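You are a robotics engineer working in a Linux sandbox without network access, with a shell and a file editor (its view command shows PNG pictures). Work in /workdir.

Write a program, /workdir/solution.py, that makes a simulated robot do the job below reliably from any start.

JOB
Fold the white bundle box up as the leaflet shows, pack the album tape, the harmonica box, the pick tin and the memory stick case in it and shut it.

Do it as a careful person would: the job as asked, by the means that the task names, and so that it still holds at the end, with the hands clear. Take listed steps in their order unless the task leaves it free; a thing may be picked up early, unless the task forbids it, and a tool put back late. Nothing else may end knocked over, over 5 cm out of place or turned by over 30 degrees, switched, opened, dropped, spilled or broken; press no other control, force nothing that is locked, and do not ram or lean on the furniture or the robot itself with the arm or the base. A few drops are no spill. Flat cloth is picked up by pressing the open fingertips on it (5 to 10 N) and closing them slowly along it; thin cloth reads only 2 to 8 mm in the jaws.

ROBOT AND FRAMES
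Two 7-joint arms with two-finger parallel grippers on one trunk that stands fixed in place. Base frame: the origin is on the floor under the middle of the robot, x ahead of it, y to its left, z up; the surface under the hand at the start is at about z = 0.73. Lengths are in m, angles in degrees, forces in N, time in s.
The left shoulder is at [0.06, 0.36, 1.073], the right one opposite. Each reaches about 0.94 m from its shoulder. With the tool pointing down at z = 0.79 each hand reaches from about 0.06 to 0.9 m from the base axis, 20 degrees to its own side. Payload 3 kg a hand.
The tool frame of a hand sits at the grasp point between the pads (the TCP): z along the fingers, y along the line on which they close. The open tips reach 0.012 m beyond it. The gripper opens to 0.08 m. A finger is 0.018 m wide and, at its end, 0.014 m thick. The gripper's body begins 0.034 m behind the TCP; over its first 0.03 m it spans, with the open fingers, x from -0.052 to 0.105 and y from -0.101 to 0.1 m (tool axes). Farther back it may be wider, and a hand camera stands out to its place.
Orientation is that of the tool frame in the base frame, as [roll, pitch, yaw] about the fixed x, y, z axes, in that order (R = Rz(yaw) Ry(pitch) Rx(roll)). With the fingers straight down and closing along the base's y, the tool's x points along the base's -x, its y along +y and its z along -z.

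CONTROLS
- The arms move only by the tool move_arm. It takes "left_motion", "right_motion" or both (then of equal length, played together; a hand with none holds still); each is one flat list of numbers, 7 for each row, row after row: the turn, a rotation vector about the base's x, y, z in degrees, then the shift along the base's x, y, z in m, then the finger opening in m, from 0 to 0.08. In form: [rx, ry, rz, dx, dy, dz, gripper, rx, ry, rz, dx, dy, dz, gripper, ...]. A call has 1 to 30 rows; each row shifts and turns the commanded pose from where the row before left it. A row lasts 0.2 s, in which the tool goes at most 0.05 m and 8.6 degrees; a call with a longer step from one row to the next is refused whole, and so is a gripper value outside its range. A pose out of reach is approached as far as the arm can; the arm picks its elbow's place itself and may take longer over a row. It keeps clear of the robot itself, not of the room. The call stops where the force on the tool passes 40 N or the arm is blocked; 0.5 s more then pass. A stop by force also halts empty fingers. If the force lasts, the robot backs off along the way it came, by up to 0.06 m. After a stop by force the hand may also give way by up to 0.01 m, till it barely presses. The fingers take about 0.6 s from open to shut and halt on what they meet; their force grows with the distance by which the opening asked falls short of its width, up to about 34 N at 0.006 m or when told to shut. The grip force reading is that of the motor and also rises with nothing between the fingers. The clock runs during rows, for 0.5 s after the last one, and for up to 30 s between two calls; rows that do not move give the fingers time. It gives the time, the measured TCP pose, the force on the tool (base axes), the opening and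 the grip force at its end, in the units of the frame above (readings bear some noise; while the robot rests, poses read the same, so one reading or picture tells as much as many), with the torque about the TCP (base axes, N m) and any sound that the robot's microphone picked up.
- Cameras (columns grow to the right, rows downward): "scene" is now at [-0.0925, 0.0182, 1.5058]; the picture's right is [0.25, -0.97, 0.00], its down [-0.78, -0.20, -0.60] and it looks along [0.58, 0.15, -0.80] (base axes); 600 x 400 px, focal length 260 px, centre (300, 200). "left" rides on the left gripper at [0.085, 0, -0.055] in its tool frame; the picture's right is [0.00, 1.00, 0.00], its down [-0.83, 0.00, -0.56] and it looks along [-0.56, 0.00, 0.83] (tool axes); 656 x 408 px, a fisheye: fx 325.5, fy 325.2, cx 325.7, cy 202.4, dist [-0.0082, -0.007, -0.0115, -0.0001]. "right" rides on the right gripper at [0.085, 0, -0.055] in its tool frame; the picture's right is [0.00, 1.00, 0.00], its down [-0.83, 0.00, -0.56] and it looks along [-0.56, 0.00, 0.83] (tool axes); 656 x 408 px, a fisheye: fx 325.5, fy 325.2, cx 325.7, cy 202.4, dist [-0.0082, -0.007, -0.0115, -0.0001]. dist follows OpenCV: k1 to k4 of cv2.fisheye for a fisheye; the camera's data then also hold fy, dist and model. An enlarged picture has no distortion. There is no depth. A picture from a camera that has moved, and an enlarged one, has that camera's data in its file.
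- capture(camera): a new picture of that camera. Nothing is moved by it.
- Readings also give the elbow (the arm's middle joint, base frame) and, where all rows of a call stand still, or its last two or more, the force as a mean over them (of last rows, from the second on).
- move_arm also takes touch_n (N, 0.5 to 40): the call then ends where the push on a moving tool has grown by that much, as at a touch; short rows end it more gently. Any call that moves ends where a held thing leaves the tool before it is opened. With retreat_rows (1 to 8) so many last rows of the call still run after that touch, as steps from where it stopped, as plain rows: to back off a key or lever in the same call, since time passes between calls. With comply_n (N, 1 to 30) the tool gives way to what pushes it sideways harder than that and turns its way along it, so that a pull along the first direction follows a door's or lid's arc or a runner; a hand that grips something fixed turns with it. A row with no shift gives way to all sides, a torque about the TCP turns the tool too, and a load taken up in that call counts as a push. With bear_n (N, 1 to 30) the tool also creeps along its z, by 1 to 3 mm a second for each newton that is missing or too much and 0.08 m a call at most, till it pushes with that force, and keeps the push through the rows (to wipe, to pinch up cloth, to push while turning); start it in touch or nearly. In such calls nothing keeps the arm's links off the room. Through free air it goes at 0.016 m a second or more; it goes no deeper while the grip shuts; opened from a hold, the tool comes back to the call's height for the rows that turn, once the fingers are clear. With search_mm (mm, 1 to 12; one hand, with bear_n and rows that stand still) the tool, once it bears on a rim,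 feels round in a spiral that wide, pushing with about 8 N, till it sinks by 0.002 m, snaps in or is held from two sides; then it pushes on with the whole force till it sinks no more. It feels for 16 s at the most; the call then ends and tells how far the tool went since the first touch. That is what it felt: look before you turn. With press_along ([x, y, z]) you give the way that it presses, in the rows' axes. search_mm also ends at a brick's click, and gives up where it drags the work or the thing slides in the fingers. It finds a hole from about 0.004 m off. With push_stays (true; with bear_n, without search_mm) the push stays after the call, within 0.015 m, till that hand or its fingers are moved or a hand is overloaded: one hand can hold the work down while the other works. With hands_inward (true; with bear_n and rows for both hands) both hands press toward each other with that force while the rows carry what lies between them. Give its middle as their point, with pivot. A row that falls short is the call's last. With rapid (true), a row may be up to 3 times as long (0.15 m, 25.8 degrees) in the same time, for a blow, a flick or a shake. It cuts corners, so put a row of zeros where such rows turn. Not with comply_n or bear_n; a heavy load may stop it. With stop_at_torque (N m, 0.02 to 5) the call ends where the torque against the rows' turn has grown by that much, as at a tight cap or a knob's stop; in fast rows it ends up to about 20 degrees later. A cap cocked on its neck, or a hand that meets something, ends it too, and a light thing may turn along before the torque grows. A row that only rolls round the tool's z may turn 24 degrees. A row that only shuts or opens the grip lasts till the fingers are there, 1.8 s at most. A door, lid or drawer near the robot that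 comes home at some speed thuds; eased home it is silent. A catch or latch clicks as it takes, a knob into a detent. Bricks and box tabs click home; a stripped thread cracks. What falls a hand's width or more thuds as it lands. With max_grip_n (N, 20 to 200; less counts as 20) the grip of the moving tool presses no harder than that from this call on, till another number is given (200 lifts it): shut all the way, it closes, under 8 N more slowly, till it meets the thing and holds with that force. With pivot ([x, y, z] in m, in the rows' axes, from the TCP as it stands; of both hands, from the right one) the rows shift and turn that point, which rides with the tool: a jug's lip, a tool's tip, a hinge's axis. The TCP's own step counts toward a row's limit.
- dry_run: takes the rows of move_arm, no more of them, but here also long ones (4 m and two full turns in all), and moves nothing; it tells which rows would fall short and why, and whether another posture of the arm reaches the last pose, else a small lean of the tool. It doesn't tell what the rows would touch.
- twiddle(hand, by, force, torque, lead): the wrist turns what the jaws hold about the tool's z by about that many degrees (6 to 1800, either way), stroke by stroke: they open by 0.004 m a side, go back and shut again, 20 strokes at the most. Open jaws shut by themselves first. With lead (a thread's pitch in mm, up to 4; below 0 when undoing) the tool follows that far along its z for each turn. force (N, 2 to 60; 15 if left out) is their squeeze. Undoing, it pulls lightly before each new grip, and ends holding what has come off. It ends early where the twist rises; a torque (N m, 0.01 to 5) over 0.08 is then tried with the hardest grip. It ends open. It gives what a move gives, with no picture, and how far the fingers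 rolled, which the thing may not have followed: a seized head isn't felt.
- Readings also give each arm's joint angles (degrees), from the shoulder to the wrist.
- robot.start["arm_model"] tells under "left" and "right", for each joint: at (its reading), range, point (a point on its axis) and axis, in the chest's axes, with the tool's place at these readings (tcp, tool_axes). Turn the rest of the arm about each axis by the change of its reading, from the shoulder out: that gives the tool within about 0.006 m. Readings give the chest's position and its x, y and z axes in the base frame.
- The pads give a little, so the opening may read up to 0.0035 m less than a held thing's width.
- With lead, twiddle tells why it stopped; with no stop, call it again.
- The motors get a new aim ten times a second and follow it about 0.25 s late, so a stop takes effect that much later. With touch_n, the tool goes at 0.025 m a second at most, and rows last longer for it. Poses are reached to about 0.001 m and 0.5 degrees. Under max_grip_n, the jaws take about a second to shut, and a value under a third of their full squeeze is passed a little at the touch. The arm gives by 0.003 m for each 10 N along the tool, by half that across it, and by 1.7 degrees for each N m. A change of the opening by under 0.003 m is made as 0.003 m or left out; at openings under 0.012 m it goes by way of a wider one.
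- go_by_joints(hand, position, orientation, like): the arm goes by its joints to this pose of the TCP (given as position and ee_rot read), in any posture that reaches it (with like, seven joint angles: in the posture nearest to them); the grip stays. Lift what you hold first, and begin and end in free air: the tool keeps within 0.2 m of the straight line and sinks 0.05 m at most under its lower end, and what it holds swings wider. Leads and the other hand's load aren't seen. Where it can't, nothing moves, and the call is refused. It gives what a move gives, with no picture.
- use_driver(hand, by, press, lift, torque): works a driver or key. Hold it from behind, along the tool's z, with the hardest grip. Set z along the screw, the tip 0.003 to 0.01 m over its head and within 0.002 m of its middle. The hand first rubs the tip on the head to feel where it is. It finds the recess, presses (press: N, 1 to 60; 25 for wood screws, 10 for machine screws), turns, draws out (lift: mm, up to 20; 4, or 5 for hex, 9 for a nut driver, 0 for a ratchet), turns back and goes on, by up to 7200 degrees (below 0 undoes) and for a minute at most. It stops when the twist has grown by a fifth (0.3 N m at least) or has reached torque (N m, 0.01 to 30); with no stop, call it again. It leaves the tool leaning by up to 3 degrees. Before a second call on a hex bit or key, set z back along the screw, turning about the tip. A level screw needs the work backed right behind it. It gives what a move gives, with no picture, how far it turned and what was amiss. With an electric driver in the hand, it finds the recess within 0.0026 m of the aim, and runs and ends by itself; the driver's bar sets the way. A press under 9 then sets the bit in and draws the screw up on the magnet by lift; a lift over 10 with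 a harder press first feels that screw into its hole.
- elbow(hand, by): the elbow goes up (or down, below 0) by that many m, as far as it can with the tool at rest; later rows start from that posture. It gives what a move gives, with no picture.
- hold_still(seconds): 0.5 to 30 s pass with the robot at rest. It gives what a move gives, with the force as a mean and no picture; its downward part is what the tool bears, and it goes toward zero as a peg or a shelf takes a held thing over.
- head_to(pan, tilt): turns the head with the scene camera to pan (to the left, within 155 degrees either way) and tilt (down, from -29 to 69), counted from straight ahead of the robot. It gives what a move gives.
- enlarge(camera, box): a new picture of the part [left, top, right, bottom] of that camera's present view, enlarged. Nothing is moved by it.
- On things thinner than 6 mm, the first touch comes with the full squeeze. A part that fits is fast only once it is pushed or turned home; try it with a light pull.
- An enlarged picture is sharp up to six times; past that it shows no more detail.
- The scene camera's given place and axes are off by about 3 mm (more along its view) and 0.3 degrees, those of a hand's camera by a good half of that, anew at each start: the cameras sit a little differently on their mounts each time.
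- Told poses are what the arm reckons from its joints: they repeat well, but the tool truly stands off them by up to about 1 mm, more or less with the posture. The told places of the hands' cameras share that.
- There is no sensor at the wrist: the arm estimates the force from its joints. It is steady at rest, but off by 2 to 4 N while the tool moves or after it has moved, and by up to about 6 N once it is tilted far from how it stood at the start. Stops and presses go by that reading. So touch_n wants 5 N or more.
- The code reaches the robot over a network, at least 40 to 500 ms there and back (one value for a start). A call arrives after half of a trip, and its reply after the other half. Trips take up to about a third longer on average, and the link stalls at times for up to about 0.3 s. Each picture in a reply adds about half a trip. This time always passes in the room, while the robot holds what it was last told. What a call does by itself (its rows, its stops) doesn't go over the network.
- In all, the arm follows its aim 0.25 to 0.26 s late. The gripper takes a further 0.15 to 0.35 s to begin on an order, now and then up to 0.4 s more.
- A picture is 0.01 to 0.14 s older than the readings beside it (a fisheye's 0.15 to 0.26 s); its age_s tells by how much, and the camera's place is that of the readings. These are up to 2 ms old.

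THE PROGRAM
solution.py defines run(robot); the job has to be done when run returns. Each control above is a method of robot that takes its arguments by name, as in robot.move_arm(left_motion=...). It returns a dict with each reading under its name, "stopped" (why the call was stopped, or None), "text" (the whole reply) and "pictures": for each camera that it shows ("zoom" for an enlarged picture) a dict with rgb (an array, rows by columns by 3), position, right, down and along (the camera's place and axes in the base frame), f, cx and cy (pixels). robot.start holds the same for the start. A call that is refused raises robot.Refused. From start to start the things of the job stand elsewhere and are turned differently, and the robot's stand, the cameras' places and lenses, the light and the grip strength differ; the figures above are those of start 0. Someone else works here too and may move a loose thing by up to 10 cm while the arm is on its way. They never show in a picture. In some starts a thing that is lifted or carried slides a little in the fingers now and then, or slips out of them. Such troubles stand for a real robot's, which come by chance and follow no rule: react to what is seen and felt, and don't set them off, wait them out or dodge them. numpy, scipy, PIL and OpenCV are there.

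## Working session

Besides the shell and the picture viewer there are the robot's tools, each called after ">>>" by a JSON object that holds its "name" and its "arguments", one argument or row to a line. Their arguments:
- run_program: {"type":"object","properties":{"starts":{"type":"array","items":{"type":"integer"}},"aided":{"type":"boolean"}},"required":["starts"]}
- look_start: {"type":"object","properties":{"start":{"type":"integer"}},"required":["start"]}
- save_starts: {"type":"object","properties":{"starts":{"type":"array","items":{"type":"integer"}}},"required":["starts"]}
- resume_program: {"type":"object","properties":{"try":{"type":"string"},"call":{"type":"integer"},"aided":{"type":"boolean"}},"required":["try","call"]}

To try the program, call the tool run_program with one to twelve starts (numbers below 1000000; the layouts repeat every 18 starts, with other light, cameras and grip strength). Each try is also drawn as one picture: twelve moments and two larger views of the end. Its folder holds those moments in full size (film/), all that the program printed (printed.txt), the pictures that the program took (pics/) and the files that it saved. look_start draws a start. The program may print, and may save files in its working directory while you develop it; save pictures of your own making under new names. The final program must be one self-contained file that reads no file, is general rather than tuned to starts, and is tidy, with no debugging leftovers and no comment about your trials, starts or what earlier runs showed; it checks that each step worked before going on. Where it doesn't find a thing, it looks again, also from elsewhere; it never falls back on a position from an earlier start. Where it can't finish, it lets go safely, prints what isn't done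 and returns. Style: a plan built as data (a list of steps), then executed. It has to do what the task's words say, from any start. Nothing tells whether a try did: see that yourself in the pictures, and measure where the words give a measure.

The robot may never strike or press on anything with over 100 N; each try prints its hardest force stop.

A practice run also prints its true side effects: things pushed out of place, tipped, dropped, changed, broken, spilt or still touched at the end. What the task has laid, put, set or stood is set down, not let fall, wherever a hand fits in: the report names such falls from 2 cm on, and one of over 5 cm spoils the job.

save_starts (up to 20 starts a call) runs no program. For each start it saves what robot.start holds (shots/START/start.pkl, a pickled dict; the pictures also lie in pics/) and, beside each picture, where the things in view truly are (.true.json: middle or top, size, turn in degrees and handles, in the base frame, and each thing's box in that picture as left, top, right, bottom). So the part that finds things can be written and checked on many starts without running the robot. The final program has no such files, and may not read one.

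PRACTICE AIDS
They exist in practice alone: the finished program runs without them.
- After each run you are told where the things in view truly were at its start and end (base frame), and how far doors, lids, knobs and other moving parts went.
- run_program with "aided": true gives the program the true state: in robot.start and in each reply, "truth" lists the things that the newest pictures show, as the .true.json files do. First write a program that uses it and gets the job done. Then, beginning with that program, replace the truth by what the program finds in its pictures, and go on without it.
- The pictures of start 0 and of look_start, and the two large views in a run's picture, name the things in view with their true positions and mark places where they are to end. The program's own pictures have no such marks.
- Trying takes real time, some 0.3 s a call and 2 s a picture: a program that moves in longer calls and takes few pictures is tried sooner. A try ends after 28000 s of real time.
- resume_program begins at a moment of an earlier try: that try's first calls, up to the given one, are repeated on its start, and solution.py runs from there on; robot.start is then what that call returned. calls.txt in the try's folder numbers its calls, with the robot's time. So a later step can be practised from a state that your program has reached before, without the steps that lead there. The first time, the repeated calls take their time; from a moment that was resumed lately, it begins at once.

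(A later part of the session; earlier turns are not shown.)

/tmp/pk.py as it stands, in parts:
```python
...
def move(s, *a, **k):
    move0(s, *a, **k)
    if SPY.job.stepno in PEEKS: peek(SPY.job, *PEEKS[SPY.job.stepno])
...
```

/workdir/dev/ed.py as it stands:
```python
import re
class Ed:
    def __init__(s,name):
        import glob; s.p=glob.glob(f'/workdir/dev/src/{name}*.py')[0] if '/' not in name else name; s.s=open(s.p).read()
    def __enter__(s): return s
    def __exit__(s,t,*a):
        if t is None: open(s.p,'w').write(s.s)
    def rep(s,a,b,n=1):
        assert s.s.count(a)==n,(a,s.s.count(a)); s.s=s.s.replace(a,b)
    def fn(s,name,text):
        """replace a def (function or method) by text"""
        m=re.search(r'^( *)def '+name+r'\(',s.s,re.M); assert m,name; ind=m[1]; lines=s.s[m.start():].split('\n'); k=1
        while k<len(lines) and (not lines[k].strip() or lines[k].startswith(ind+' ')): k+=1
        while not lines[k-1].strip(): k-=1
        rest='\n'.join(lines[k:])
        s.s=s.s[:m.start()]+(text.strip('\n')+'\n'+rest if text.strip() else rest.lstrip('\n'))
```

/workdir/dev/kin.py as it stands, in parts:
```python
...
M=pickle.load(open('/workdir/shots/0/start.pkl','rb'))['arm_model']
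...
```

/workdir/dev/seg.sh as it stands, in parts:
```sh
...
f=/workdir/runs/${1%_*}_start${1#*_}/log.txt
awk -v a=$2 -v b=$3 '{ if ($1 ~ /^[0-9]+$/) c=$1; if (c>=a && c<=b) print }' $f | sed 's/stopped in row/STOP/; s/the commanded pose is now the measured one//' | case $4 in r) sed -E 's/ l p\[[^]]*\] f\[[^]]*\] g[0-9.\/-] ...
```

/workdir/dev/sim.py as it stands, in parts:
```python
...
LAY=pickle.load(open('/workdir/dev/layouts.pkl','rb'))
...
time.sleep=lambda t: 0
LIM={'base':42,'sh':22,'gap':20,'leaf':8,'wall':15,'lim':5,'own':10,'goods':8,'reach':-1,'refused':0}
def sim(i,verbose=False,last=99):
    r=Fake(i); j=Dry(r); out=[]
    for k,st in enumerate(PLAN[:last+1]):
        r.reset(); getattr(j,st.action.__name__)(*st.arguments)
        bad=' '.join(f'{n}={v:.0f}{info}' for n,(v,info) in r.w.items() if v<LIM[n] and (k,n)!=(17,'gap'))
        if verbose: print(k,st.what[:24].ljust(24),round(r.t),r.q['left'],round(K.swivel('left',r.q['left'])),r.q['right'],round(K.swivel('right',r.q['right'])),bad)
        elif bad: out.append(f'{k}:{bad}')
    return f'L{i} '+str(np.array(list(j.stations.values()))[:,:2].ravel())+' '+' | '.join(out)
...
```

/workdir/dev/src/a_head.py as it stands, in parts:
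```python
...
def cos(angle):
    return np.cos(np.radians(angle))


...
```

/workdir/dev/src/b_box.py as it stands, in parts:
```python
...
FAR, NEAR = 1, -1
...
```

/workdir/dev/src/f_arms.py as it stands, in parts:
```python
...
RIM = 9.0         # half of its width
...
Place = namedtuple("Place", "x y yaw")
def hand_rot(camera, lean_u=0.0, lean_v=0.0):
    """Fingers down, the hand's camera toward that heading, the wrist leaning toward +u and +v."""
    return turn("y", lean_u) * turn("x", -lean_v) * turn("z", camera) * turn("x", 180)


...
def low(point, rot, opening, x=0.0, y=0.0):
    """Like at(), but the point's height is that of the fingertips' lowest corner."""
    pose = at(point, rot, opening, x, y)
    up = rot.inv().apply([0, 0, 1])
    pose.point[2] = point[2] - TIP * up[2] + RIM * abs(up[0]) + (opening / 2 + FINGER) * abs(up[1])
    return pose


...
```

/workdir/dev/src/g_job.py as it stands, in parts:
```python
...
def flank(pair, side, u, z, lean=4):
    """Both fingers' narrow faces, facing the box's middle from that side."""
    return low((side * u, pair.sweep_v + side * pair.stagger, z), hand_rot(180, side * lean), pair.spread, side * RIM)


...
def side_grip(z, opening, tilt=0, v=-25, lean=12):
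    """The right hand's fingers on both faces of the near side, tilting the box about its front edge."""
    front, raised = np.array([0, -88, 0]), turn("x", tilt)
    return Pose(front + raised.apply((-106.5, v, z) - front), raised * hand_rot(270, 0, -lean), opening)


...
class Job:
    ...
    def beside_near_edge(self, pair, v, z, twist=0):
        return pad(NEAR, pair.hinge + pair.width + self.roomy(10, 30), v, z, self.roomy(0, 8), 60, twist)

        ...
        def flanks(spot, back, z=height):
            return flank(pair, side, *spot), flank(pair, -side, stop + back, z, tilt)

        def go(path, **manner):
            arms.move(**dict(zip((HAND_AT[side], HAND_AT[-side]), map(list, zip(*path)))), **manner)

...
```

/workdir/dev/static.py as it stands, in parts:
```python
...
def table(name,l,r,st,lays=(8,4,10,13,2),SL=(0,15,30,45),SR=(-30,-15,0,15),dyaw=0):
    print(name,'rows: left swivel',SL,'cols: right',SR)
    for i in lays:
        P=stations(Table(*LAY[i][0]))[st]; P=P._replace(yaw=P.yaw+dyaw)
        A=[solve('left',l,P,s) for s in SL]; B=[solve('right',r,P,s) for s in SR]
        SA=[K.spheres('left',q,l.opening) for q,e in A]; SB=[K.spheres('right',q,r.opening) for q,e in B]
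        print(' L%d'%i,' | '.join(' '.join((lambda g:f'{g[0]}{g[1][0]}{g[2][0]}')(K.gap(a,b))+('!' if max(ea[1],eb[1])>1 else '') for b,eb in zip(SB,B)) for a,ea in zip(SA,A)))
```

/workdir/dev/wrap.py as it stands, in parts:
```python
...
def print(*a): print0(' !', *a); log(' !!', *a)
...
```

```bash
cd /workdir/dev; export OMP_NUM_THREADS=1; cat /workdir/runs/109_start4/printed.txt | cut -c1-200| head -30; grep -n "would meet\|^==" /workdir/runs/109_start4/log.txt | cut -c1-420 | head -60
```

```text
6 TROUBLE at call 72
 ! raise the sides: out of reach, approached as far as the arm can: row 1 (row 1: the arm would meet the robot's body; short by 0.004 m and 3.0 degrees)
14 266 err -0.5 -0.1 yaw 2.3/2 fs=91~1/90 ffe=85~13/93 FIXED ffe
22 402 err -0.6 0.1 yaw 22.2/22 (inner 95/91) nw=6~7/11 FIXED nw
24 TROUBLE at call 212
 ! fold the lid's wings: out of reach, approached as far as the arm can: row 2 (row 2: the arm would meet the robot's body; short by 0.022 m and 0.0 degrees)
 ! fold the lid's wings: out of reach, approached as far as the arm can: row 3 (row 3: the arm would meet the other arm; short by 0.027 m and 0.0 degrees)
 ! fold the lid's wings: out of reach, approached as far as the arm can: row 1 (row 1: the arm would meet the other arm; short by 0.028 m and 0.0 degrees)
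 ! fold the lid's wings: out of reach, approached as far as the arm can: row 1 (row 1: the arm would meet the other arm; short by 0.028 m and 0.0 degrees)
 ! Not done: fold the lid's wings; fold the lid's flap and raise the back wall; pack the album tape; pack the harmonica box; pack the pick tin; pack the memory stick case; shut the lid
END ns=90 fs=90 nfe=90 ffe=90 nbe=85 fbe=87 front=89 top=88 inner=91 back=-0 lid=0 nw=11 fw=15 flap=0
1:== 0 find the blank and the goods (call 0)
6:== 1 lay the blank square (call 0)
19:== 2 calibrate the cameras (call 18)
25:== 3 reach the sides (call 28)
31:== 4 start the far side's crease (call 33)
45:== 5 start the near side's crease (call 48)
59:== 6 turn the hands (call 63)
60:   64 move t95.3 l p[144.2  45.2  84.7] f[-1.1  0.5 -0.4] g76.0/0 r p[-145.2   36.7   47.8] f[-0.5  0.8  0.3] g64.1/0 right hand out of reach, approached as far as the arm can: row 6 (row 6: the arm would meet the robot's body; short by 0.007 m and 7.0 degrees)
61:   65 move t96.7 l p[145.3  44.5  84.8] f[-0.4  0.5 -0.9] g76.0/0 r p[-145.    35.6   47.8] f[-0.5  1.   0.4] g67.9/0 right hand out of reach, approached as far as the arm can: row 1 (row 1: the arm would meet the robot's body; short by 0.005 m and 4.0 degrees)
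62:   66 move t97.7 l p[145.3  44.4  84.8] f[-0.3  1.2 -1.5] g76.0/0 r p[-145.    35.5   47.8] f[-0.4  1.   0.3] g67.9/0 right hand out of reach, approached as far as the arm can: row 1 (row 1: the arm would meet the robot's body; short by 0.004 m and 3.0 degrees)
63:   67 move t99.2 l p[147.1  43.1  84.7] f[-0.6  2.  -0.3] g76.0/0 r p[-145.    35.5   47.8] f[-0.5  1.   0.4] g67.9/0 right hand out of reach, approached as far as the arm can: row 4 (row 4: the arm would meet the robot's body; short by 0.004 m and 3.0 degrees)
64:   68 move t100.2 l p[147.1  42.9  84.7] f[-0.5  1.9 -0.7] g76.0/0 r p[-145.    35.5   47.8] f[-0.4  1.   0.5] g67.9/0 right hand out of reach, approached as far as the arm can: row 1 (row 1: the arm would meet the robot's body; short by 0.005 m and 5.0 degrees)
65:   69 move t101.1 l p[147.7  43.6  84.5] f[-0.8  0.5 -0.1] g76.0/0 r p[-145.1   35.6   47.8] f[-0.4  1.2  0.3] g67.9/0 right hand out of reach, approached as far as the arm can: row 1 (row 1: the arm would meet the robot's body; short by 0.004 m and 3.0 degrees)
66:   70 move t102.7 l p[147.9  42.4  84.8] f[-0.5  0.6 -0.4] g76.0/0 r p[-145.    35.5   47.8] f[-0.5  1.1  0.3] g67.9/0 right hand out of reach, approached as far as the arm can: row 4 (row 4: the arm would meet the robot's body; short by 0.004 m and 3.0 degrees)
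67:   71 move t103.7 l p[148.   42.4  84.9] f[-0.6  0.6 -0.4] g76.0/0 r p[-145.    35.5   47.8] f[-0.4  1.1  0.4] g67.9/0 right hand out of reach, approached as far as the arm can: row 1 (row 1: the arm would meet the robot's body; short by 0.005 m and 5.0 degrees)
68:   72 move t104.7 l p[148.   42.7  84.8] f[-0.9  0.6 -0.6] g76.0/0 r p[-144.9   35.6   47.8] f[-0.4  1.2  0.5] g67.9/0 right hand out of reach, approached as far as the arm can: row 1 (row 1: the arm would meet the robot's body; short by 0.004 m and 3.0 degrees)
69: @ ['take_step:1473', 'take_step:1349', 'turn_hands:918', 'move:598'] out of reach, approached as far as the arm can: row 1 (row 1: the arm would meet the robot's body; short by 0.004 m and 3.0 degrees)
70: !! raise the sides: out of reach, approached as far as the arm can: row 1 (row 1: the arm would meet the robot's body; short by 0.004 m and 3.0 degrees)
78:== 3 reach the sides (call 80)
84:== 4 start the far side's crease (call 85)
85:== 5 start the near side's crease (call 85)
86:== 6 turn the hands (call 85)
87:   86 move t139.2 l p[149.2  42.5  85.5] f[-1.1  1.4 -0.8] g76.0/0 r p[-147.9   30.8   57.6] f[-2.2  1.3  0.5] g67.9/0 right hand out of reach, approached as far as the arm can: row 7 (row 7: the arm would meet the robot's body; short by 0.007 m and 7.0 degrees)
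89:== 7 raise the far side (call 87)
96:== 8 raise the near side (call 95)
103:== 9 hold the floor down (call 103)
113:== 10 fold the near back ear (call 114)
118:== 11 fold the far back ear (call 119)
123:== 12 hold the sides upright (call 124)
131:== 13 fold the near front ear (call 132)
136:== 14 fold the far front ear (call 137)
141:== 15 raise the front wall (call 142)
149:== 16 fold the front wall over (call 150)
154:== 17 lock its tabs (call 154)
168:== 18 bring the lid within reach (call 169)
173:== 19 let go of the box (call 173)
175:== 20 reach the wings (call 174)
181:== 21 start the far wing's crease (call 179)
195:== 22 start the near wing's crease (call 194)
209:== 23 turn the hands (call 209)
210:   210 move t409.5 l p[143.  228.1  83.3] f[ 0.6 -1.4 -1. ] g55.1/0 r p[-142.8  221.3   57.3] f[0.2 0.2 1.3] g47.0/0 right hand out of reach, approached as far as the arm can: row 10 (row 10: the arm would meet the robot's body; short by 0.002 m and 5.0 degrees)
211:   211 move t414.8 l p[166.7 244.6  83.4] f[-1.  -0.3 -1.4] g33.9/0 r p[-159.7  234.2   57.8] f[-0.   1.3  1.5] g33.9/0 right hand out of reach, approached as far as the arm can: row 8 (row 8: the arm would meet the robot's body; short by 0.002 m and 4.0 degrees)
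212:== 24 raise the far wing (call 211)
213:   212 move t415.9 l p[161.  244.9  46.1] f[0.2 1.1 0.7] g33.9/0 r p[-161.9  235.    71.3] f[-1.  -0.  -0.6] g33.9/0 right hand out of reach, approached as far as the arm can: row 2 (row 2: the arm would meet the robot's body; short by 0.022 m and 0.0 degrees)
214: @ ['take_step:1349', 'raise_panel:935', 'go:932', 'move:598'] out of reach, approached as far as the arm can: row 2 (row 2: the arm would meet the robot's body; short by 0.022 m and 0.0 degrees)
215: !! fold the lid's wings: out of reach, approached as far as the arm can: row 2 (row 2: the arm would meet the robot's body; short by 0.022 m and 0.0 degrees)
216:   213 move t417.7 l p[160.9 245.4  46. ] f[0.  1.4 0. ] g33.9/0 r p[-161.9  235.2   75.2] f[-1.2  2.9 -1.3] g44.1/0 right hand out of reach, approached as far as the arm can: row 3 (row 3: the arm would meet the other arm; short by 0.009 m and 0.0 degrees)
217:   214 move t418.6 l p[160.9 245.4  46. ] f[0.2 1.4 0. ] g33.9/0 r p[-161.9  235.2   75.2] f[-1.3  3.  -1.4] g44.1/0 right hand out of reach, approached as far as the arm can: row 1 (row 1: the arm would meet the other arm; short by 0.007 m and 0.0 degrees)
218:   215 move t419.6 l p[160.9 245.4  46. ] f[ 0.2  1.2 -0.1] g33.9/0 r p[-161.9  235.2   75.2] f[-1.4  2.9 -1.4] g44.1/0 right hand out of reach, approached as far as the arm can: row 1 (row 1: the arm would meet the other arm; short by 0.004 m and 0.0 degrees)
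219:   216 move t420.6 l p[160.9 245.4  46. ] f[0.2 1.4 0.1] g33.9/0 r p[-161.9  235.2   75.2] f[-1.3  3.  -1.4] g44.1/0 right hand out of reach, approached as far as the arm can: row 1 (row 1: the arm would meet the other arm; short by 0.003 m and 0.0 degrees)
220:   217 move t422.1 l p[160.9 245.4  46. ] f[0.2 1.3 0.3] g33.9/0 r p[-161.9  235.2   75.2] f[-1.2  3.1 -1.4] g44.1/0 right hand out of reach, approached as far as the arm can: row 4 (row 4: the arm would meet the other arm; short by 0.003 m and 0.0 degrees)
221:   218 move t423.0 l p[160.7 244.7  46.1] f[ 0.8  1.8 -0.2] g33.9/0 r p[-161.9  235.2   75.1] f[-1.2  3.1 -1.4] g44.1/0 right hand out of reach, approached as far as the arm can: row 1 (row 1: the arm would meet the other arm; short by 0.005 m and 0.0 degrees)
222:   219 move t423.9 l p[160.7 244.7  46.1] f[0.9 1.9 0. ] g33.9/0 r p[-161.9  235.2   75.2] f[-1.3  3.  -1.4] g44.1/0 right hand out of reach, approached as far as the arm can: row 1 (row 1: the arm would meet the other arm; short by 0.003 m and 0.0 degrees)
223:   220 move t425.5 l p[161.1 245.4  46. ] f[-0.1  0.8  0. ] g33.9/0 r p[-161.9  235.2   75.1] f[-1.2  3.2 -1.5] g44.1/0 right hand out of reach, approached as far as the arm can: row 4 (row 4: the arm would meet the other arm; short by 0.003 m and 0.0 degrees)
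224:   221 move t426.4 l p[161.1 245.4  46. ] f[0.1 0.7 0.1] g33.9/0 r p[-161.9  235.2   75.1] f[-1.2  3.1 -1.5] g44.1/0 right hand out of reach, approached as far as the arm can: row 1 (row 1: the arm would meet the other arm; short by 0.005 m and 0.0 degrees)
226:   223 move t431.5 l p[161.2 245.5 189.5] f[-0.2  0.2 -2.1] g44.1/0 r p[-161.8  235.    78.1] f[-1.8  1.2  0.4] g53.9/0 right hand out of reach, approached as far as the arm can: row 3 (row 3: the arm would meet the other arm; short by 0.01 m and 0.0 degrees)
227:   224 move t432.5 l p[161.2 245.5 189.5] f[ 0.1  0.2 -2.2] g44.1/0 r p[-161.7  235.    78.1] f[-1.8  1.3  0.5] g53.9/0 right hand out of reach, approached as far as the arm can: row 1 (row 1: the arm would meet the other arm; short by 0.007 m and 0.0 degrees)
228:   225 move t433.4 l p[161.2 245.5 189.5] f[-0.   0.2 -2. ] g44.1/0 r p[-161.7  235.    78.1] f[-1.8  1.2  0.4] g53.9/0 right hand out of reach, approached as far as the arm can: row 1 (row 1: the arm would meet the other arm; short by 0.005 m and 0.0 degrees)
229:   226 move t434.5 l p[161.2 245.5 189.5] f[ 0.   0.  -2.3] g44.1/0 r p[-161.7  235.    78.1] f[-1.8  1.2  0.4] g53.9/0 right hand out of reach, approached as far as the arm can: row 2 (row 2: the arm would meet the other arm; short by 0.003 m and 0.0 degrees)
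230:   227 move t435.5 l p[161.2 245.5 189.5] f[-0.1  0.1 -2.1] g44.1/0 r p[-161.7  235.    78. ] f[-1.8  1.2  0.4] g53.9/0 right hand out of reach, approached as far as the arm can: row 1 (row 1: the arm would meet the other arm; short by 0.003 m and 0.0 degrees)
```

```bash
cd /workdir/dev; export OMP_NUM_THREADS=1; python3 sim.py all 2>&1 | cut -c1-420
```

```text
L0 [522. 256. 592. 177. 510. 141.] 16:gap=10box/body
L1 [434. 200. 504. 111. 510.  85.] 16:gap=10box/body
L2 [486.  84. 556.   2. 510. -31.] 16:gap=10box/body
L3 [450. 176. 520.  91. 510.  61.] 16:gap=10box/body
L4 [402. 280. 472. 183. 497. 165.] 2:base=36body | 3:base=36body | 4:base=39body | 5:base=36body | 6:base=32body | 7:base=34cam | 8:base=35cam | 16:gap=10box/body | 23:sh=20base/cam base=20cam | 24:gap=20wrist/l7 sh=12base/cam base=12cam | 25:sh=13base/cam base=13cam | 27:wall=7l7 | 28:wall=9l7
L5 [470. 116. 540.  33. 510.   1.] 11:wall=11elbow | 16:gap=10box/body
L6 [482. 196. 552. 114. 510.  81.] 16:gap=10box/body
L7 [410. 252. 480. 156. 505. 137.] 16:gap=10box/body | 23:base=34body | 24:base=33cam | 25:base=34cam | 33:leaf=7r
L8 [518. 304. 588. 225. 510. 189.] 4:gap=19fore/l7 | 5:gap=14fore/l7 | 16:gap=10box/body
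L9 [514. 248. 584. 168. 510. 133.] 16:gap=10box/body
L10 [550. 248. 620. 169. 529. 133.] 4:gap=20fore/l7 | 5:gap=17fore/l7 | 16:gap=10box/body
L11 [522. 160. 592.  81. 510.  45.] 16:gap=10box/body
L12 [526. 256. 596. 177. 529. 141.] 16:gap=10box/body
L13 [462. 116. 532.  32. 510.   1.] 16:gap=10box/body
L14 [498. 140. 568.  59. 510.  25.] 16:gap=10box/body
L15 [462. 264. 532. 180. 510. 149.] 16:gap=10box/body
L16 [482. 148. 552.  66. 510.  33.] 16:gap=10box/body
L17 [538. 220. 608. 141. 529. 105.] 16:gap=10box/body
```

```bash
cd /workdir/dev; export OMP_NUM_THREADS=1; cat > /tmp/e1.py <<'EOF'
import sys; sys.path.insert(0,'/workdir/dev')
from ed import Ed
with Ed('g_') as e:
    e.rep('"name hinge width bite_v squeeze twist sweep_v stagger spread stop elbow bend rest")','"name hinge width bite_v squeeze twist camera sweep_v stagger spread stop elbow bend rest")')
    e.rep('50, 20, -20, 0, 28, 76','50, 20, -20, 180, 0, 28, 76')
    e.rep('210, 18, -25, 240, 5, 34','210, 18, -25, 0, 240, 5, 34')
    e.rep('''    return low((side * u, pair.sweep_v + side * pair.stagger, z), hand_rot(180, side * lean), pair.spread, side * RIM)''',
'''    return low((side * u, pair.sweep_v + side * pair.stagger, z), hand_rot(pair.camera, side * lean), pair.spread,
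               -side * RIM * cos(pair.camera))''')
    e.rep('''[self.beside_near_edge(pair, pair.bite_v, 45), flank''','''[self.beside_near_edge(pair, pair.sweep_v - 70, 45), flank''')
    e.rep('''        self.arms.move(low((130, 260, 160), hand_rot(180), 30), [side_grip(130, 30)])''',
    '''        self.arms.move([low((130, 260, 160), hand_rot(camera), 30) for camera in (90, 180)], side_grip(130, 30))''')
EOF
python3 /tmp/e1.py; python3 -c "
import kin; print(kin.M['left']['range'])"; python3 sim.py 4 | sed -n '3,10p;21,28p'; python3 sim.py 7,8,10,2,0,1
```

```text
[[-164.0, 164.0], [-99.0, 99.0], [-164.0, 164.0], [6.0, 174.0], [-164.0, 164.0], [-33.0, 179.0], [-209.0, 119.0]]
2 calibrate the cameras    26 [-48.  24.  48. 138. -33.  34. -63.] 18 [ 66.  48.   9.  89. -10.  43.   9.] -6 base=36body
3 reach the sides          33 [-48.  24.  48. 138. -33.  34. -63.] 18 [ 66.  48.   9.  89. -10.  43.   9.] -6 base=36body
4 start the far side's cre 57 [-41.  31.  40. 136. -41.  30. -57.] 19 [ 67.  49.   8.  89. -11.  42.  10.] -6 base=39body
5 start the near side's cr 81 [-46.  32.  41. 136. -47.  29. -76.] 21 [ 66.  52.  10.  83. -16.  45.  -7.] -8 base=36body
6 turn the hands           85 [-23.  27.  27. 129. -22.  33.  21.] 12 [ 79.  39.  -5. 107.   5.  34.  72.] 3 
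7 raise the far side       106 [-26.  24.  29. 133. -23.  31.  22.] 12 [ 79.  37.  -5. 107.   5.  36.  72.] 3 base=34cam
8 raise the near side      128 [-26.  30.  31. 124. -18.  50.  18.] 15 [ 81.  37.  -7. 107.   1.  35.  74.] 4 base=35cam
9 hold the floor down      146 [-107.   18.   90.  157.  -14.   27.  -94.] 18 [ 51.  49.   8. 101.   1.  20. -35.] -6 
20 reach the wings          281 [-65.  22.  52. 143. -34.  31. -53.] 17 [ 65.  49.   8.  88.  -9.  44. -10.] -6 
21 start the far wing's cre 304 [-57.  30.  42. 138. -43.  29. -46.] 20 [ 65.  50.   7.  88. -10.  42. -10.] -6 
22 start the near wing's cr 327 [-63.  30.  44. 141. -50.  27. -69.] 21 [ 65.  52.  11.  85. -17.  43. -29.] -9 
23 turn the hands           331 [ -76.   39.   59.  133.  -53.   43. -136.] 33 [  54.   57.   29.   81.  -32.   50. -110.] -24 sh=7sh/l7
24 raise the far wing       354 [ -76.   35.   58.  138.  -51.   39. -136.] 29 [  54.   56.   29.   81.  -31.   52. -110.] -24 sh=5sh/l7 wall=9fore
25 raise the near wing      377 [ -72.   42.   57.  127.  -40.   57. -144.] 35 [  55.   55.   27.   80.  -33.   51. -109.] -22 sh=6sh/l7 wall=6fore
26 bring the box to the goo 391 [-84.   1.  69. 147.  -2.  33.   9.] 1 [ 40.  36.  14. 122.  -1.  14. -44.] -9 
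27 fold the flap            423 [ 24.  23. -50. 137.  54.  53. -64.] -17 [ 40.  37.  14. 122.   0.  13. -44.] -9 wall=7l7
L7 [410. 252. 480. 156. 505. 137.] 16:gap=10box/body | 23:sh=14sh/l7 | 24:sh=15sh/l7 | 25:sh=15sh/l7 | 33:leaf=7r
L8 [518. 304. 588. 225. 510. 189.] 4:gap=19fore/l7 | 5:gap=14fore/l7 | 16:gap=10box/body
L10 [550. 248. 620. 169. 529. 133.] 4:gap=20fore/l7 | 5:gap=17fore/l7 | 16:gap=10box/body
L2 [486.  84. 556.   2. 510. -31.] 16:gap=10box/body | 23:wall=5elbow | 24:wall=-11elbow | 25:wall=-35elbow | 26:wall=-10elbow
L0 [522. 256. 592. 177. 510. 141.] 16:gap=10box/body
L1 [434. 200. 504. 111. 510.  85.] 16:gap=10box/body | 23:wall=7fore | 24:wall=-9elbow | 25:wall=-20elbow | 26:wall=2fore
```

```bash
cd /workdir/dev; export OMP_NUM_THREADS=1; cat > /tmp/e1.py <<'EOF'
import sys; sys.path.insert(0,'/workdir/dev')
from ed import Ed
with Ed('g_') as e:
    e.rep('twist camera sweep_v','twist sweep_v')
    e.rep('50, 20, -20, 180, 0, 28, 76','50, 20, -20, 0, 28, 76')
    e.rep('210, 18, -25, 0, 240, 5, 34','210, 18, -25, 228, 5, 28')
    e.rep('''    return low((side * u, pair.sweep_v + side * pair.stagger, z), hand_rot(pair.camera, side * lean), pair.spread,
               -side * RIM * cos(pair.camera))''','''    return low((side * u, pair.sweep_v + side * pair.stagger, z), hand_rot(180, side * lean), pair.spread, side * RIM)''')
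    e.rep('''        self.arms.move([low((130, 260, 160), hand_rot(camera), 30) for camera in (90, 180)], side_grip(130, 30))''',
    '''        self.arms.move(low((130, 260, 160), hand_rot(180), 30), side_grip(130, 30))''')
    e.rep('wings_x = min(table.leaflet - 160, table.edge + 254)','wings_x = min(max(table.leaflet - 160, min(table.leaflet - 143, 505)), table.edge + 254)')
EOF
python3 /tmp/e1.py; cat > /tmp/s1.py <<'EOF'
import sys
sys.argv=['x']; src=open('/workdir/dev/sim.py').read().split("if __name__")[0]; exec(src)
LIM['base']=60; LIM['sh']=45; LIM['leaf']=25; LIM['reach']=-.1
st0=stations
for L in (4,7):
  for yaw in (14,18,22,26):
    def stations(t):
        s=st0(t); s['wings']=Place(s['wings'].x,t.board+121+yaw,yaw); return s
    o=sim(L,last=26); print(yaw,o.split(']')[0],[x for x in o.split('|') if int(x.split(':')[0].split()[-1])>=18])
print([(i,LAY[i][0][2],round(1000*LAY[i][2]['box leaflet']['centre'][0]),LAY[i][2]['box leaflet']['yaw']) for i in range(18) if 'box leaflet' in LAY[i][2]])
EOF
python3 /tmp/s1.py
```

```text
14 L4 [402. 280. 489. 175. 497. 165. [' 21:gap=18wrist/l7 leaf=-4l ', ' 22:gap=17wrist/l7 leaf=10l ', ' 23:base=50cam ', ' 24:gap=15wrist/l7 sh=44base/cam base=44cam ', ' 25:sh=44base/cam base=44cam leaf=23l']
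18 L4 [402. 280. 489. 179. 497. 165. [' 21:gap=19wrist/l7 leaf=13l ', ' 23:base=45cam ', ' 24:gap=14wrist/l7 sh=38base/cam base=38cam ', ' 25:sh=39base/cam base=39cam']
22 L4 [402. 280. 489. 183. 497. 165. [' 23:sh=44base/cam base=44cam ', ' 24:gap=18wrist/l7 sh=36base/cam base=36cam ', ' 25:sh=37base/cam base=37cam']
26 L4 [402. 280. 489. 187. 497. 165. [' 22:sh=42sh/l7 ', ' 23:sh=34sh/l7 base=46cam ', ' 24:sh=30sh/l7 base=38cam ', ' 25:sh=30sh/l7 base=39cam ', ' 26:sh=43sh/l7']
14 L7 [410. 252. 497. 147. 505. 137. [' 21:gap=19wrist/l7 leaf=-3l ', ' 22:gap=19wrist/l7 leaf=11l ', ' 24:gap=14wrist/l7 base=59cam ', ' 25:base=59cam leaf=24l']
18 L7 [410. 252. 497. 151. 505. 137. [' 21:leaf=15l ', ' 24:gap=16wrist/l7 base=55cam ', ' 25:base=56cam']
22 L7 [410. 252. 497. 155. 505. 137. [' 24:base=56cam ', ' 25:base=57cam']
26 L7 [410. 252. 497. 159. 505. 137. [' 23:sh=43sh/l7 base=57body ', ' 24:sh=44sh/l7 ', ' 25:sh=43sh/l7']
[(1, np.float64(664.0), 773, -92.0), (2, np.float64(716.0), 817, -93.0), (3, np.float64(680.0), 810, -79.0), (4, np.float64(632.0), 741, -90.0), (6, np.float64(712.0), 824, -86.0), (7, np.float64(640.0), 748, -91.0), (9, np.float64(744.0), 854, -86.0), (11, np.float64(752.0), 853, -91.0), (13, np.float64(692.0), 804, -90.0), (14, np.float64(728.0), 828, -93.0), (15, np.float64(692.0), 803, -94.0), (16, np.float64(712.0), 827, -87.0)]
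```

```bash
cd /workdir/dev; export OMP_NUM_THREADS=1; cat > /tmp/e1.py <<'EOF'
import sys; sys.path.insert(0,'/workdir/dev')
from ed import Ed
with Ed('g_') as e:
    e.rep('wings_x = min(max(table.leaflet - 160, min(table.leaflet - 143, 505)), table.edge + 254)','wings_x = min(table.leaflet - np.interp(table.leaflet, (640, 680), (136, 160)), table.edge + 254)')
    e.rep('(475, 520, 590), (22, 34, 40)','(500, 520, 590), (23, 34, 40)')
    e.rep('''go([flanks((edge + 8, 55, 0), clear, 60), flanks((edge + 8, 12, 0), clear, 12)])
        go([flanks((edge + 6, 3, 0), 9, 3),''','''go([flanks((edge + 6, 55, 0), clear, 60), flanks((edge + 6, 12, 0), clear, 12)])
        go([flanks((edge + 5, 3, 0), min(clear, 9), 3),''')
    e.rep('else (edge - 1, 3, 0, 9)','else (edge - 1, 3, 0, 7)')
    e.rep('flank(pair, NEAR, edge + 8, 45,','flank(pair, NEAR, edge + 6, 45,')
EOF
python3 /tmp/e1.py; sed -i "s/^LIM={'base':42,'sh':22,/LIM={'base':44,'sh':36,/" sim.py; python3 sim.py 4,7,1,15,2
```

```text
L4 [402. 280. 496. 184. 497. 165.] 2:base=36body | 3:base=36body | 4:base=39body | 5:base=36body | 7:sh=34base/cam base=34cam | 8:base=36cam | 16:gap=10box/body | 24:gap=18wrist/l7 base=42cam | 27:wall=7l7 | 28:wall=9l7
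L7 [410. 252. 504. 158. 505. 137.] 16:gap=10box/body | 33:leaf=7r
L1 [434. 200. 510. 110. 510.  85.] 16:gap=10box/body
L15 [462. 264. 532. 180. 510. 149.] 16:gap=10box/body
L2 [486.  84. 556.   2. 510. -31.] 16:gap=10box/body
```

```bash
cd /workdir/dev; export OMP_NUM_THREADS=1; cat > /tmp/s1.py <<'EOF'
import sys
sys.argv=['x']; src=open('/workdir/dev/sim.py').read().split("if __name__")[0]; exec(src)
LIM['base']=50; LIM['sh']=45; LIM['leaf']=25; LIM['reach']=-.1; LIM['own']=30; LIM['lim']=12
st0=stations
for L in (4,):
  for dx,yaw in ((0,0),(6,0),(0,5),(5,4),(8,6)):
    def stations(t):
        s=st0(t); s['fold']=Place(s['fold'].x+dx,s['fold'].y,yaw); return s
    print(dx,yaw,sim(L,last=17))
EOF
python3 /tmp/s1.py
```

```text
0 0 L4 [402. 280. 496. 184. 497. 165.] 2:sh=36base/body base=36body | 3:sh=36base/body base=36body | 4:sh=39base/body base=39body | 5:sh=36base/body base=36body | 6:sh=44sh/l7 base=44cam | 7:sh=34base/cam base=34cam | 8:sh=36base/cam base=36cam | 10:lim=6l4 | 16:gap=10box/body | 17:lim=9l4
6 0 L4 [408. 280. 496. 184. 497. 165.] 2:sh=38base/body base=38body | 3:sh=38base/body base=38body | 4:sh=43base/body base=43body leaf=20l | 5:sh=40base/body base=40body leaf=24l | 6:base=47cam | 7:sh=38base/cam base=38cam | 8:sh=41base/cam base=41cam | 10:lim=7l4 | 16:gap=10box/body | 17:lim=10l4
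0 5 L4 [402. 280. 496. 184. 497. 165.] 2:sh=37base/body base=37body | 3:sh=37base/body base=37body | 4:sh=40base/body base=40body | 5:sh=36base/body base=36body | 6:sh=44sh/l7 | 10:lim=3l4 | 16:gap=10box/body | 17:lim=7l4
5 4 L4 [407. 280. 496. 184. 497. 165.] 2:sh=39base/body base=39body | 3:sh=39base/body base=39body | 4:sh=44base/body base=44body leaf=25l | 5:sh=39base/body base=39body | 10:lim=5l4 | 16:gap=10box/body | 17:lim=8l4
8 6 L4 [410. 280. 496. 184. 497. 165.] 2:sh=39sh/l7 base=40body | 3:sh=39sh/l7 base=40body | 4:base=46body leaf=24l | 5:sh=39sh/l7 base=42body | 10:lim=4l4 | 16:gap=10box/body | 17:lim=8l4
```

```bash
cd /workdir/dev; export OMP_NUM_THREADS=1; cat > /tmp/e1.py <<'EOF'
import sys; sys.path.insert(0,'/workdir/dev')
from ed import Ed
with Ed('g_') as e:
    e.fn('stations','''
def stations(table):
    """Where the box is to lie for each part of the work. Near the robot it goes closer to the leaflet."""
    cramped = np.interp(table.leaflet, (640, 680), (1, 0))
    wings_x = min(table.leaflet - 160 + 24 * cramped, table.edge + 254)
    wings_yaw = np.interp(wings_x, (500, 520, 590), (23, 34, 40))
    return {"fold": Place(min(table.leaflet - 230 + 11 * cramped, table.edge + 185), table.board + 240, 2 * cramped),
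            "wings": Place(wings_x, table.board + 121 + wings_yaw, wings_yaw),
            "pack": Place(np.clip(510, table.edge + 125, table.leaflet - 135), table.board + 125, 5)}
''')
    e.rep('(400, 450), (tight, wide)','(415, 455), (tight, wide)')
EOF
python3 /tmp/e1.py; python3 sim.py 4,7,1,15,3,13
```

```text
L4 [413. 280. 496. 184. 497. 165.] 5:gap=19wrist/l7 | 16:gap=10box/body | 24:gap=18wrist/l7 base=42cam | 27:wall=7l7 | 28:wall=9l7
L7 [421. 252. 504. 158. 505. 137.] 16:gap=10box/body | 33:leaf=7r
L1 [438. 200. 510. 110. 510.  85.] 16:gap=10box/body
L15 [462. 264. 532. 180. 510. 149.] 16:gap=10box/body
L3 [450. 176. 520.  91. 510.  61.] 16:gap=10box/body
L13 [462. 116. 532.  32. 510.   1.] 16:gap=10box/body
```

```bash
cd /workdir/dev; sed -n '/== 26/,$p' /workdir/runs/109_start2/log.txt | sed 's/stopped in row/STOP/; s/the commanded pose is now the measured one//' | sed -E 's/\[ +/[/g; s/ +/ /g' | cut -c1-200 | head -70
```

```text
== 26 bring the box to the goods (call 222)
 223 move t402.1 l p[131.4 260.2 170.4] f[-2.4 -0.9 0.2] g30.0/0 r p[-108.1 -24.5 129.6] f[-0.9 -0.4 -1.1] g30.4/0 
 LOOK n297 d0.2 0s 226 err 0.8 0.0 yaw 37.2/37 (nbe 88/84) (inner 95/91)
 227 move t404.7 l p[130.8 261. 170.8] f[-1.6 0.5 0.8] g30.0/0 r p[-108.5 -24.6 39.7] f[-1.4 0.2 0.5] g30.4/0 
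 228 move t406.9 l p[131. 260.9 170.7] f[-1.4 0.2 0.5] g30.0/0 r p[-108.5 -24.7 39.6] f[-1.2 0.1 0.4] g2.7/32 
 229 move t410.1 l p[131. 261. 170.6] f[-1.5 0.7 0.5] g30.0/0 r p[-170. 39. 39.9] f[-0. -0.5 -0.4] g2.7/32 
== 27 fold the flap (call 229)
 230 go_b t412.7 l p[9.9 301.5 120.2] f[-0.9 -1.1 1.4] g30.0/0 r p[-107.2 -26. 39.8] f[0.3 0.4 -0.7] g2.7/32 
 231 move t414.5 l p[9.4 300.5 120.1] f[-0.4 -1.2 1.4] g80.2/0 r p[-107.2 -26. 39.8] f[0.4 0.3 -0.8] g2.7/32 
 LOOK n228 d0.4 0s 234 err 0.2 0.5 yaw 4.8/5 (nbe 88/84) (inner 95/91)
 235 move t417.2 l p[10.4 338.6 41.9] f[-0.6 -1.2 1.8] g80.2/0 r p[-106.3 -25.1 39.8] f[-0.6 -0. -0.7] g2.7/32 
 236 move t419.0 l p[10.2 338.4 41.9] f[-0.6 -1.3 1.6] g80.2/0 r p[-107. -30.2 46. ] f[0.2 -0.3 -1.1] g2.7/32 
 237 move t420.3 l p[9.7 308. 42.3] f[-0.7 0.9 1. ] g80.2/0 r p[-107.1 -30.3 45.9] f[0.1 -0.2 -1.1] g2.7/32 
 238 move t422.3 l p[9.7 308.5 42.6] f[-0.6 2.9 0.8] g80.2/0 r p[-106.8 -25.6 39.7] f[-2.6 -1.9 13.2] g2.7/32 
 239 move t428.4 l p[9.4 284.8 38.2] f[0.3 -0.7 0.7] g2.3/32 r p[-106.5 -24.6 39.4] f[1.6 2.4 7.4] g2.7/32 
 240 move t434.0 l p[9.4 201.1 204.6] f[-2.9 -2.3 -0.1] g2.3/32 r p[-106.5 -25.1 39.3] f[0.3 1.7 9.3] g2.7/32 
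 241 move t438.3 l p[10.3 355.7 105.6] f[-1. -2.1 2.1] g0.0/25 r p[-106.8 -25.1 39.2] f[-0.2 1.5 10.2] g2.7/32 
 LOOK n256 d0.5 0s 243 err 0.1 -0.7 yaw 4.1/4 (nbe 88/84) (inner 95/91) back=10~1/11 lid=-1~2/-2 flap=58~1/57
== 28 raise the back wall (call 243)
 244 move t440.8 l p[10.2 344.5 20.6] f[-0.9 0.8 1. ] g0.0/0 r p[-106.3 -23.8 39.2] f[0.7 1.1 -0.1] g2.7/32 STOP 4 (left hand): the force on the tool passed its limit at 40 N (the readings are from af
 @ ['take_step:1473', 'take_step:1349', 'raise_back:1064', 'move:598'] STOP 4 (left hand): the force on the tool passed its limit at 40 N
 !! fold the lid's flap and raise the back wall: STOP 4 (left hand): the force on the tool passed its limit at 40 N
 245 move t444.2 l p[9.5 343.8 20.8] f[-1.1 -0. 1.7] g0.0/0 r p[-106.9 -35. 190.8] f[-0.5 -0.5 -0.7] g12.5/0 
 246 move t447.8 l p[8.8 370.4 189.8] f[-0.9 -0.3 0.2] g9.9/0 r p[-106.7 -34.9 190.6] f[-0.9 -0. -0.7] g12.5/0 
 247 go_b t450.0 l p[70. 249.5 249.7] f[-0.9 0.1 1.2] g9.9/0 r p[-106.8 -35. 190.6] f[-0.8 -0.5 0.5] g12.5/0 
 248 move t451.2 l p[70. 250.1 249.8] f[-1.3 -0.6 0.4] g60.4/0 r p[-106.7 -35. 190.6] f[-0.8 -0.5 0.5] g12.5/0 
 249 go_b t454.6 l p[70.2 250. 250.5] f[-1.4 -0.2 1.9] g60.4/0 r p[-30. -130.1 210.2] f[-1.3 1. 0. ] g12.5/0 
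 250 move t456.6 l p[70.1 250.1 250.5] f[-1.3 -0.5 1.5] g60.4/0 r p[-30.2 -130.1 210.2] f[-1.5 0.9 0.3] g59.7/0 
 LOOK n464 d0.3 10s 253 err 0.5 1.0 yaw 4.5/5 (inner 95/91) back=11~0/? flap=57~1/57
== 26 bring the box to the goods (call 253)
 254 move t470.9 l p[130.3 260.3 172.7] f[-2.8 -0.5 1.4] g30.4/0 r p[-106.1 -24.6 129.4] f[0.3 -0. 0.2] g29.6/0 
 LOOK n241 d0.3 1s 257 err 0.5 0.5 yaw 4.5/5 (nbe 88/84) (inner 95/91)
 258 move t473.6 l p[129.8 260.9 172.7] f[-1.1 -0.8 3.3] g30.4/0 r p[-105.7 -24.4 38.8] f[-1. -0.6 0.7] g29.6/0 
 259 move t475.8 l p[129.6 261.2 172.2] f[-1.4 -1.4 1.3] g30.4/0 r p[-105.7 -24.5 38.8] f[-1. -0.3 0.9] g2.7/32 
 260 move t478.0 l p[129.7 261.1 172.2] f[-1.4 -1.4 1.2] g30.4/0 r p[-105.3 -23.7 39.7] f[-0.8 -0. 0.4] g2.7/31 
== 27 fold the flap (call 260)
== 28 raise the back wall (call 260)
 261 move t480.6 l p[11.1 318. 21.9] f[-1.9 0.8 3.1] g0.0/0 r p[-106.4 -24.1 40.3] f[0.1 0.1 0.1] g2.7/32 STOP 9 (left hand): the force on the tool passed its limit at 40 N (the readings are from afte
 @ ['take_step:1473', 'take_step:1349', 'raise_back:1064', 'move:598'] STOP 9 (left hand): the force on the tool passed its limit at 40 N
 !! fold the lid's flap and raise the back wall: STOP 9 (left hand): the force on the tool passed its limit at 40 N
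 262 move t484.3 l p[11.9 318. 21.9] f[-0.8 2.7 2.5] g0.0/0 r p[-106.6 -35.7 190.4] f[0.6 0. -1.2] g12.5/0 
 263 move t487.9 l p[12.4 345. 189.3] f[0. 0.3 -0.1] g9.9/0 r p[-106.4 -35.8 190. ] f[-0.2 0.4 -1.2] g12.5/0 
 264 go_b t490.1 l p[69.8 249.5 250.2] f[-0.5 -0.2 1.6] g9.9/0 r p[-106.4 -36. 190. ] f[0.1 0.3 -0.9] g12.5/0 
 265 move t491.9 l p[70. 250.6 250. ] f[0.5 -0.9 1. ] g60.0/0 r p[-106.4 -35.8 190. ] f[0.2 0.3 -0.9] g12.5/0 
 266 go_b t496.6 l p[70. 250.5 250. ] f[-1.6 -0.7 2. ] g60.0/0 r p[-29.9 -129.9 210.1] f[-1.1 -0.3 0.5] g12.5/0 
 267 move t497.8 l p[70.2 250.7 249.8] f[-1.6 -0.6 2. ] g60.0/0 r p[-29.9 -129.8 210.1] f[-0.8 0.3 0.2] g60.4/0 
 LOOK n479 d0.3 9s 270 err 1.0 0.3 yaw 5.0/5 back=6~0/? flap=22~3/21
== 26 bring the box to the goods (call 270)
 271 move t510.2 l p[129.6 261.1 171.3] f[-1. -0.2 1.3] g30.0/0 r p[-106.3 -24.1 129.5] f[0.1 -1.1 1.1] g30.4/0 
 LOOK n244 d0.3 1s 274 err 0.2 0.1 yaw 4.7/5 (nbe 88/84)
 275 move t512.9 l p[129.2 261.9 171.4] f[-1.4 0. 1.5] g30.0/0 r p[-106. -24.8 39.2] f[0.1 -0.1 1.1] g30.4/0 
 276 move t514.7 l p[129.3 262. 171.4] f[-1.6 0.1 1.9] g30.0/0 r p[-106.1 -24.6 39.4] f[0.4 0.3 0.7] g2.7/32 
 277 move t516.7 l p[129.2 262.1 171.4] f[-1.5 0.1 1.9] g30.0/0 r p[-106. -33. 39.5] f[0.1 1.6 -0.3] g2.7/32 
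== 27 fold the flap (call 277)
 278 go_b t518.9 l p[10.4 301.2 120.8] f[-1.2 -1.1 0. ] g30.0/0 r p[-106.3 -24. 39.5] f[0.9 0.6 -0.4] g2.7/32 
 279 move t520.1 l p[9.4 301.3 119.8] f[-0.7 -0. 0.8] g79.4/0 r p[-106.3 -24.1 39.5] f[0.7 0.5 -0.2] g2.7/32 
 LOOK n178 d0.3 1s 282 err 0.5 0.6 yaw 4.2/5 (nbe 88/84)
 283 move t522.7 l p[9.2 338.4 41.5] f[-0.2 -0.4 -0.3] g79.4/0 r p[-106.4 -24.2 39.5] f[0. 0.4 1.3] g2.7/32 
 284 move t524.5 l p[9.4 338.1 41.7] f[-0.7 -0. -0.6] g79.8/0 r p[-105.5 -28.9 45.9] f[0.1 -0.1 -0.8] g2.7/32 
 285 move t526.0 l p[9.9 308.7 41.8] f[-1.2 1.3 -0.1] g79.4/0 r p[-105.2 -28.9 46.3] f[0.5 -1.5 -0.8] g2.7/32 
 286 move t528.0 l p[9.8 308.7 41.8] f[-0.4 0. 1.4] g79.4/0 r p[-105.7 -24.4 39.3] f[-2.4 -1.4 8.9] g2.7/32 
 287 move t533.8 l p[10. 284.9 38.1] f[-1.5 0.1 5.9] g3.0/5 r p[-105.5 -23.3 39.2] f[-1.4 -0.3 12.2] g2.7/32 
 288 move t539.4 l p[9.8 201.7 204.5] f[-0.1 1.5 2.8] g3.0/5 r p[-105.6 -23.6 39.1] f[-1.8 -1.4 11.4] g2.7/32 
 289 move t543.8 l p[9.7 356.1 105.3] f[-0.2 -1.3 2.2] g0.0/24 r p[-105.4 -24.1 39. ] f[-1. -1.6 10.5] g2.7/32 
 LOOK n207 d0.5 0s 291 err 0.5 -0.5 yaw 3.6/4 (nbe 88/84) back=9~1/11 lid=0~2/-2 flap=58~1/58
== 28 raise the back wall (call 291)
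 292 move t546.2 l p[8.9 347.8 20.3] f[0.4 1.1 1.1] g6.8/0 r p[-108.4 -23.1 39.6] f[0.4 -0.3 -1.3] g2.7/32 STOP 5 (left hand): the force on the tool passed its limit at 40 N (the readings are from aft
 @ ['take_step:1473', 'take_step:1349', 'raise_back:1064', 'move:598'] STOP 5 (left hand): the force on the tool passed its limit at 40 N
 !! fold the lid's flap and raise the back wall: STOP 5 (left hand): the force on the tool passed its limit at 40 N
 293 move t549.6 l p[9. 347.3 20.3] f[-0.9 1.5 1. ] g0.0/0 r p[-107.8 -33.3 190.4] f[0.1 -0.5 -2. ] g12.5/0 
```

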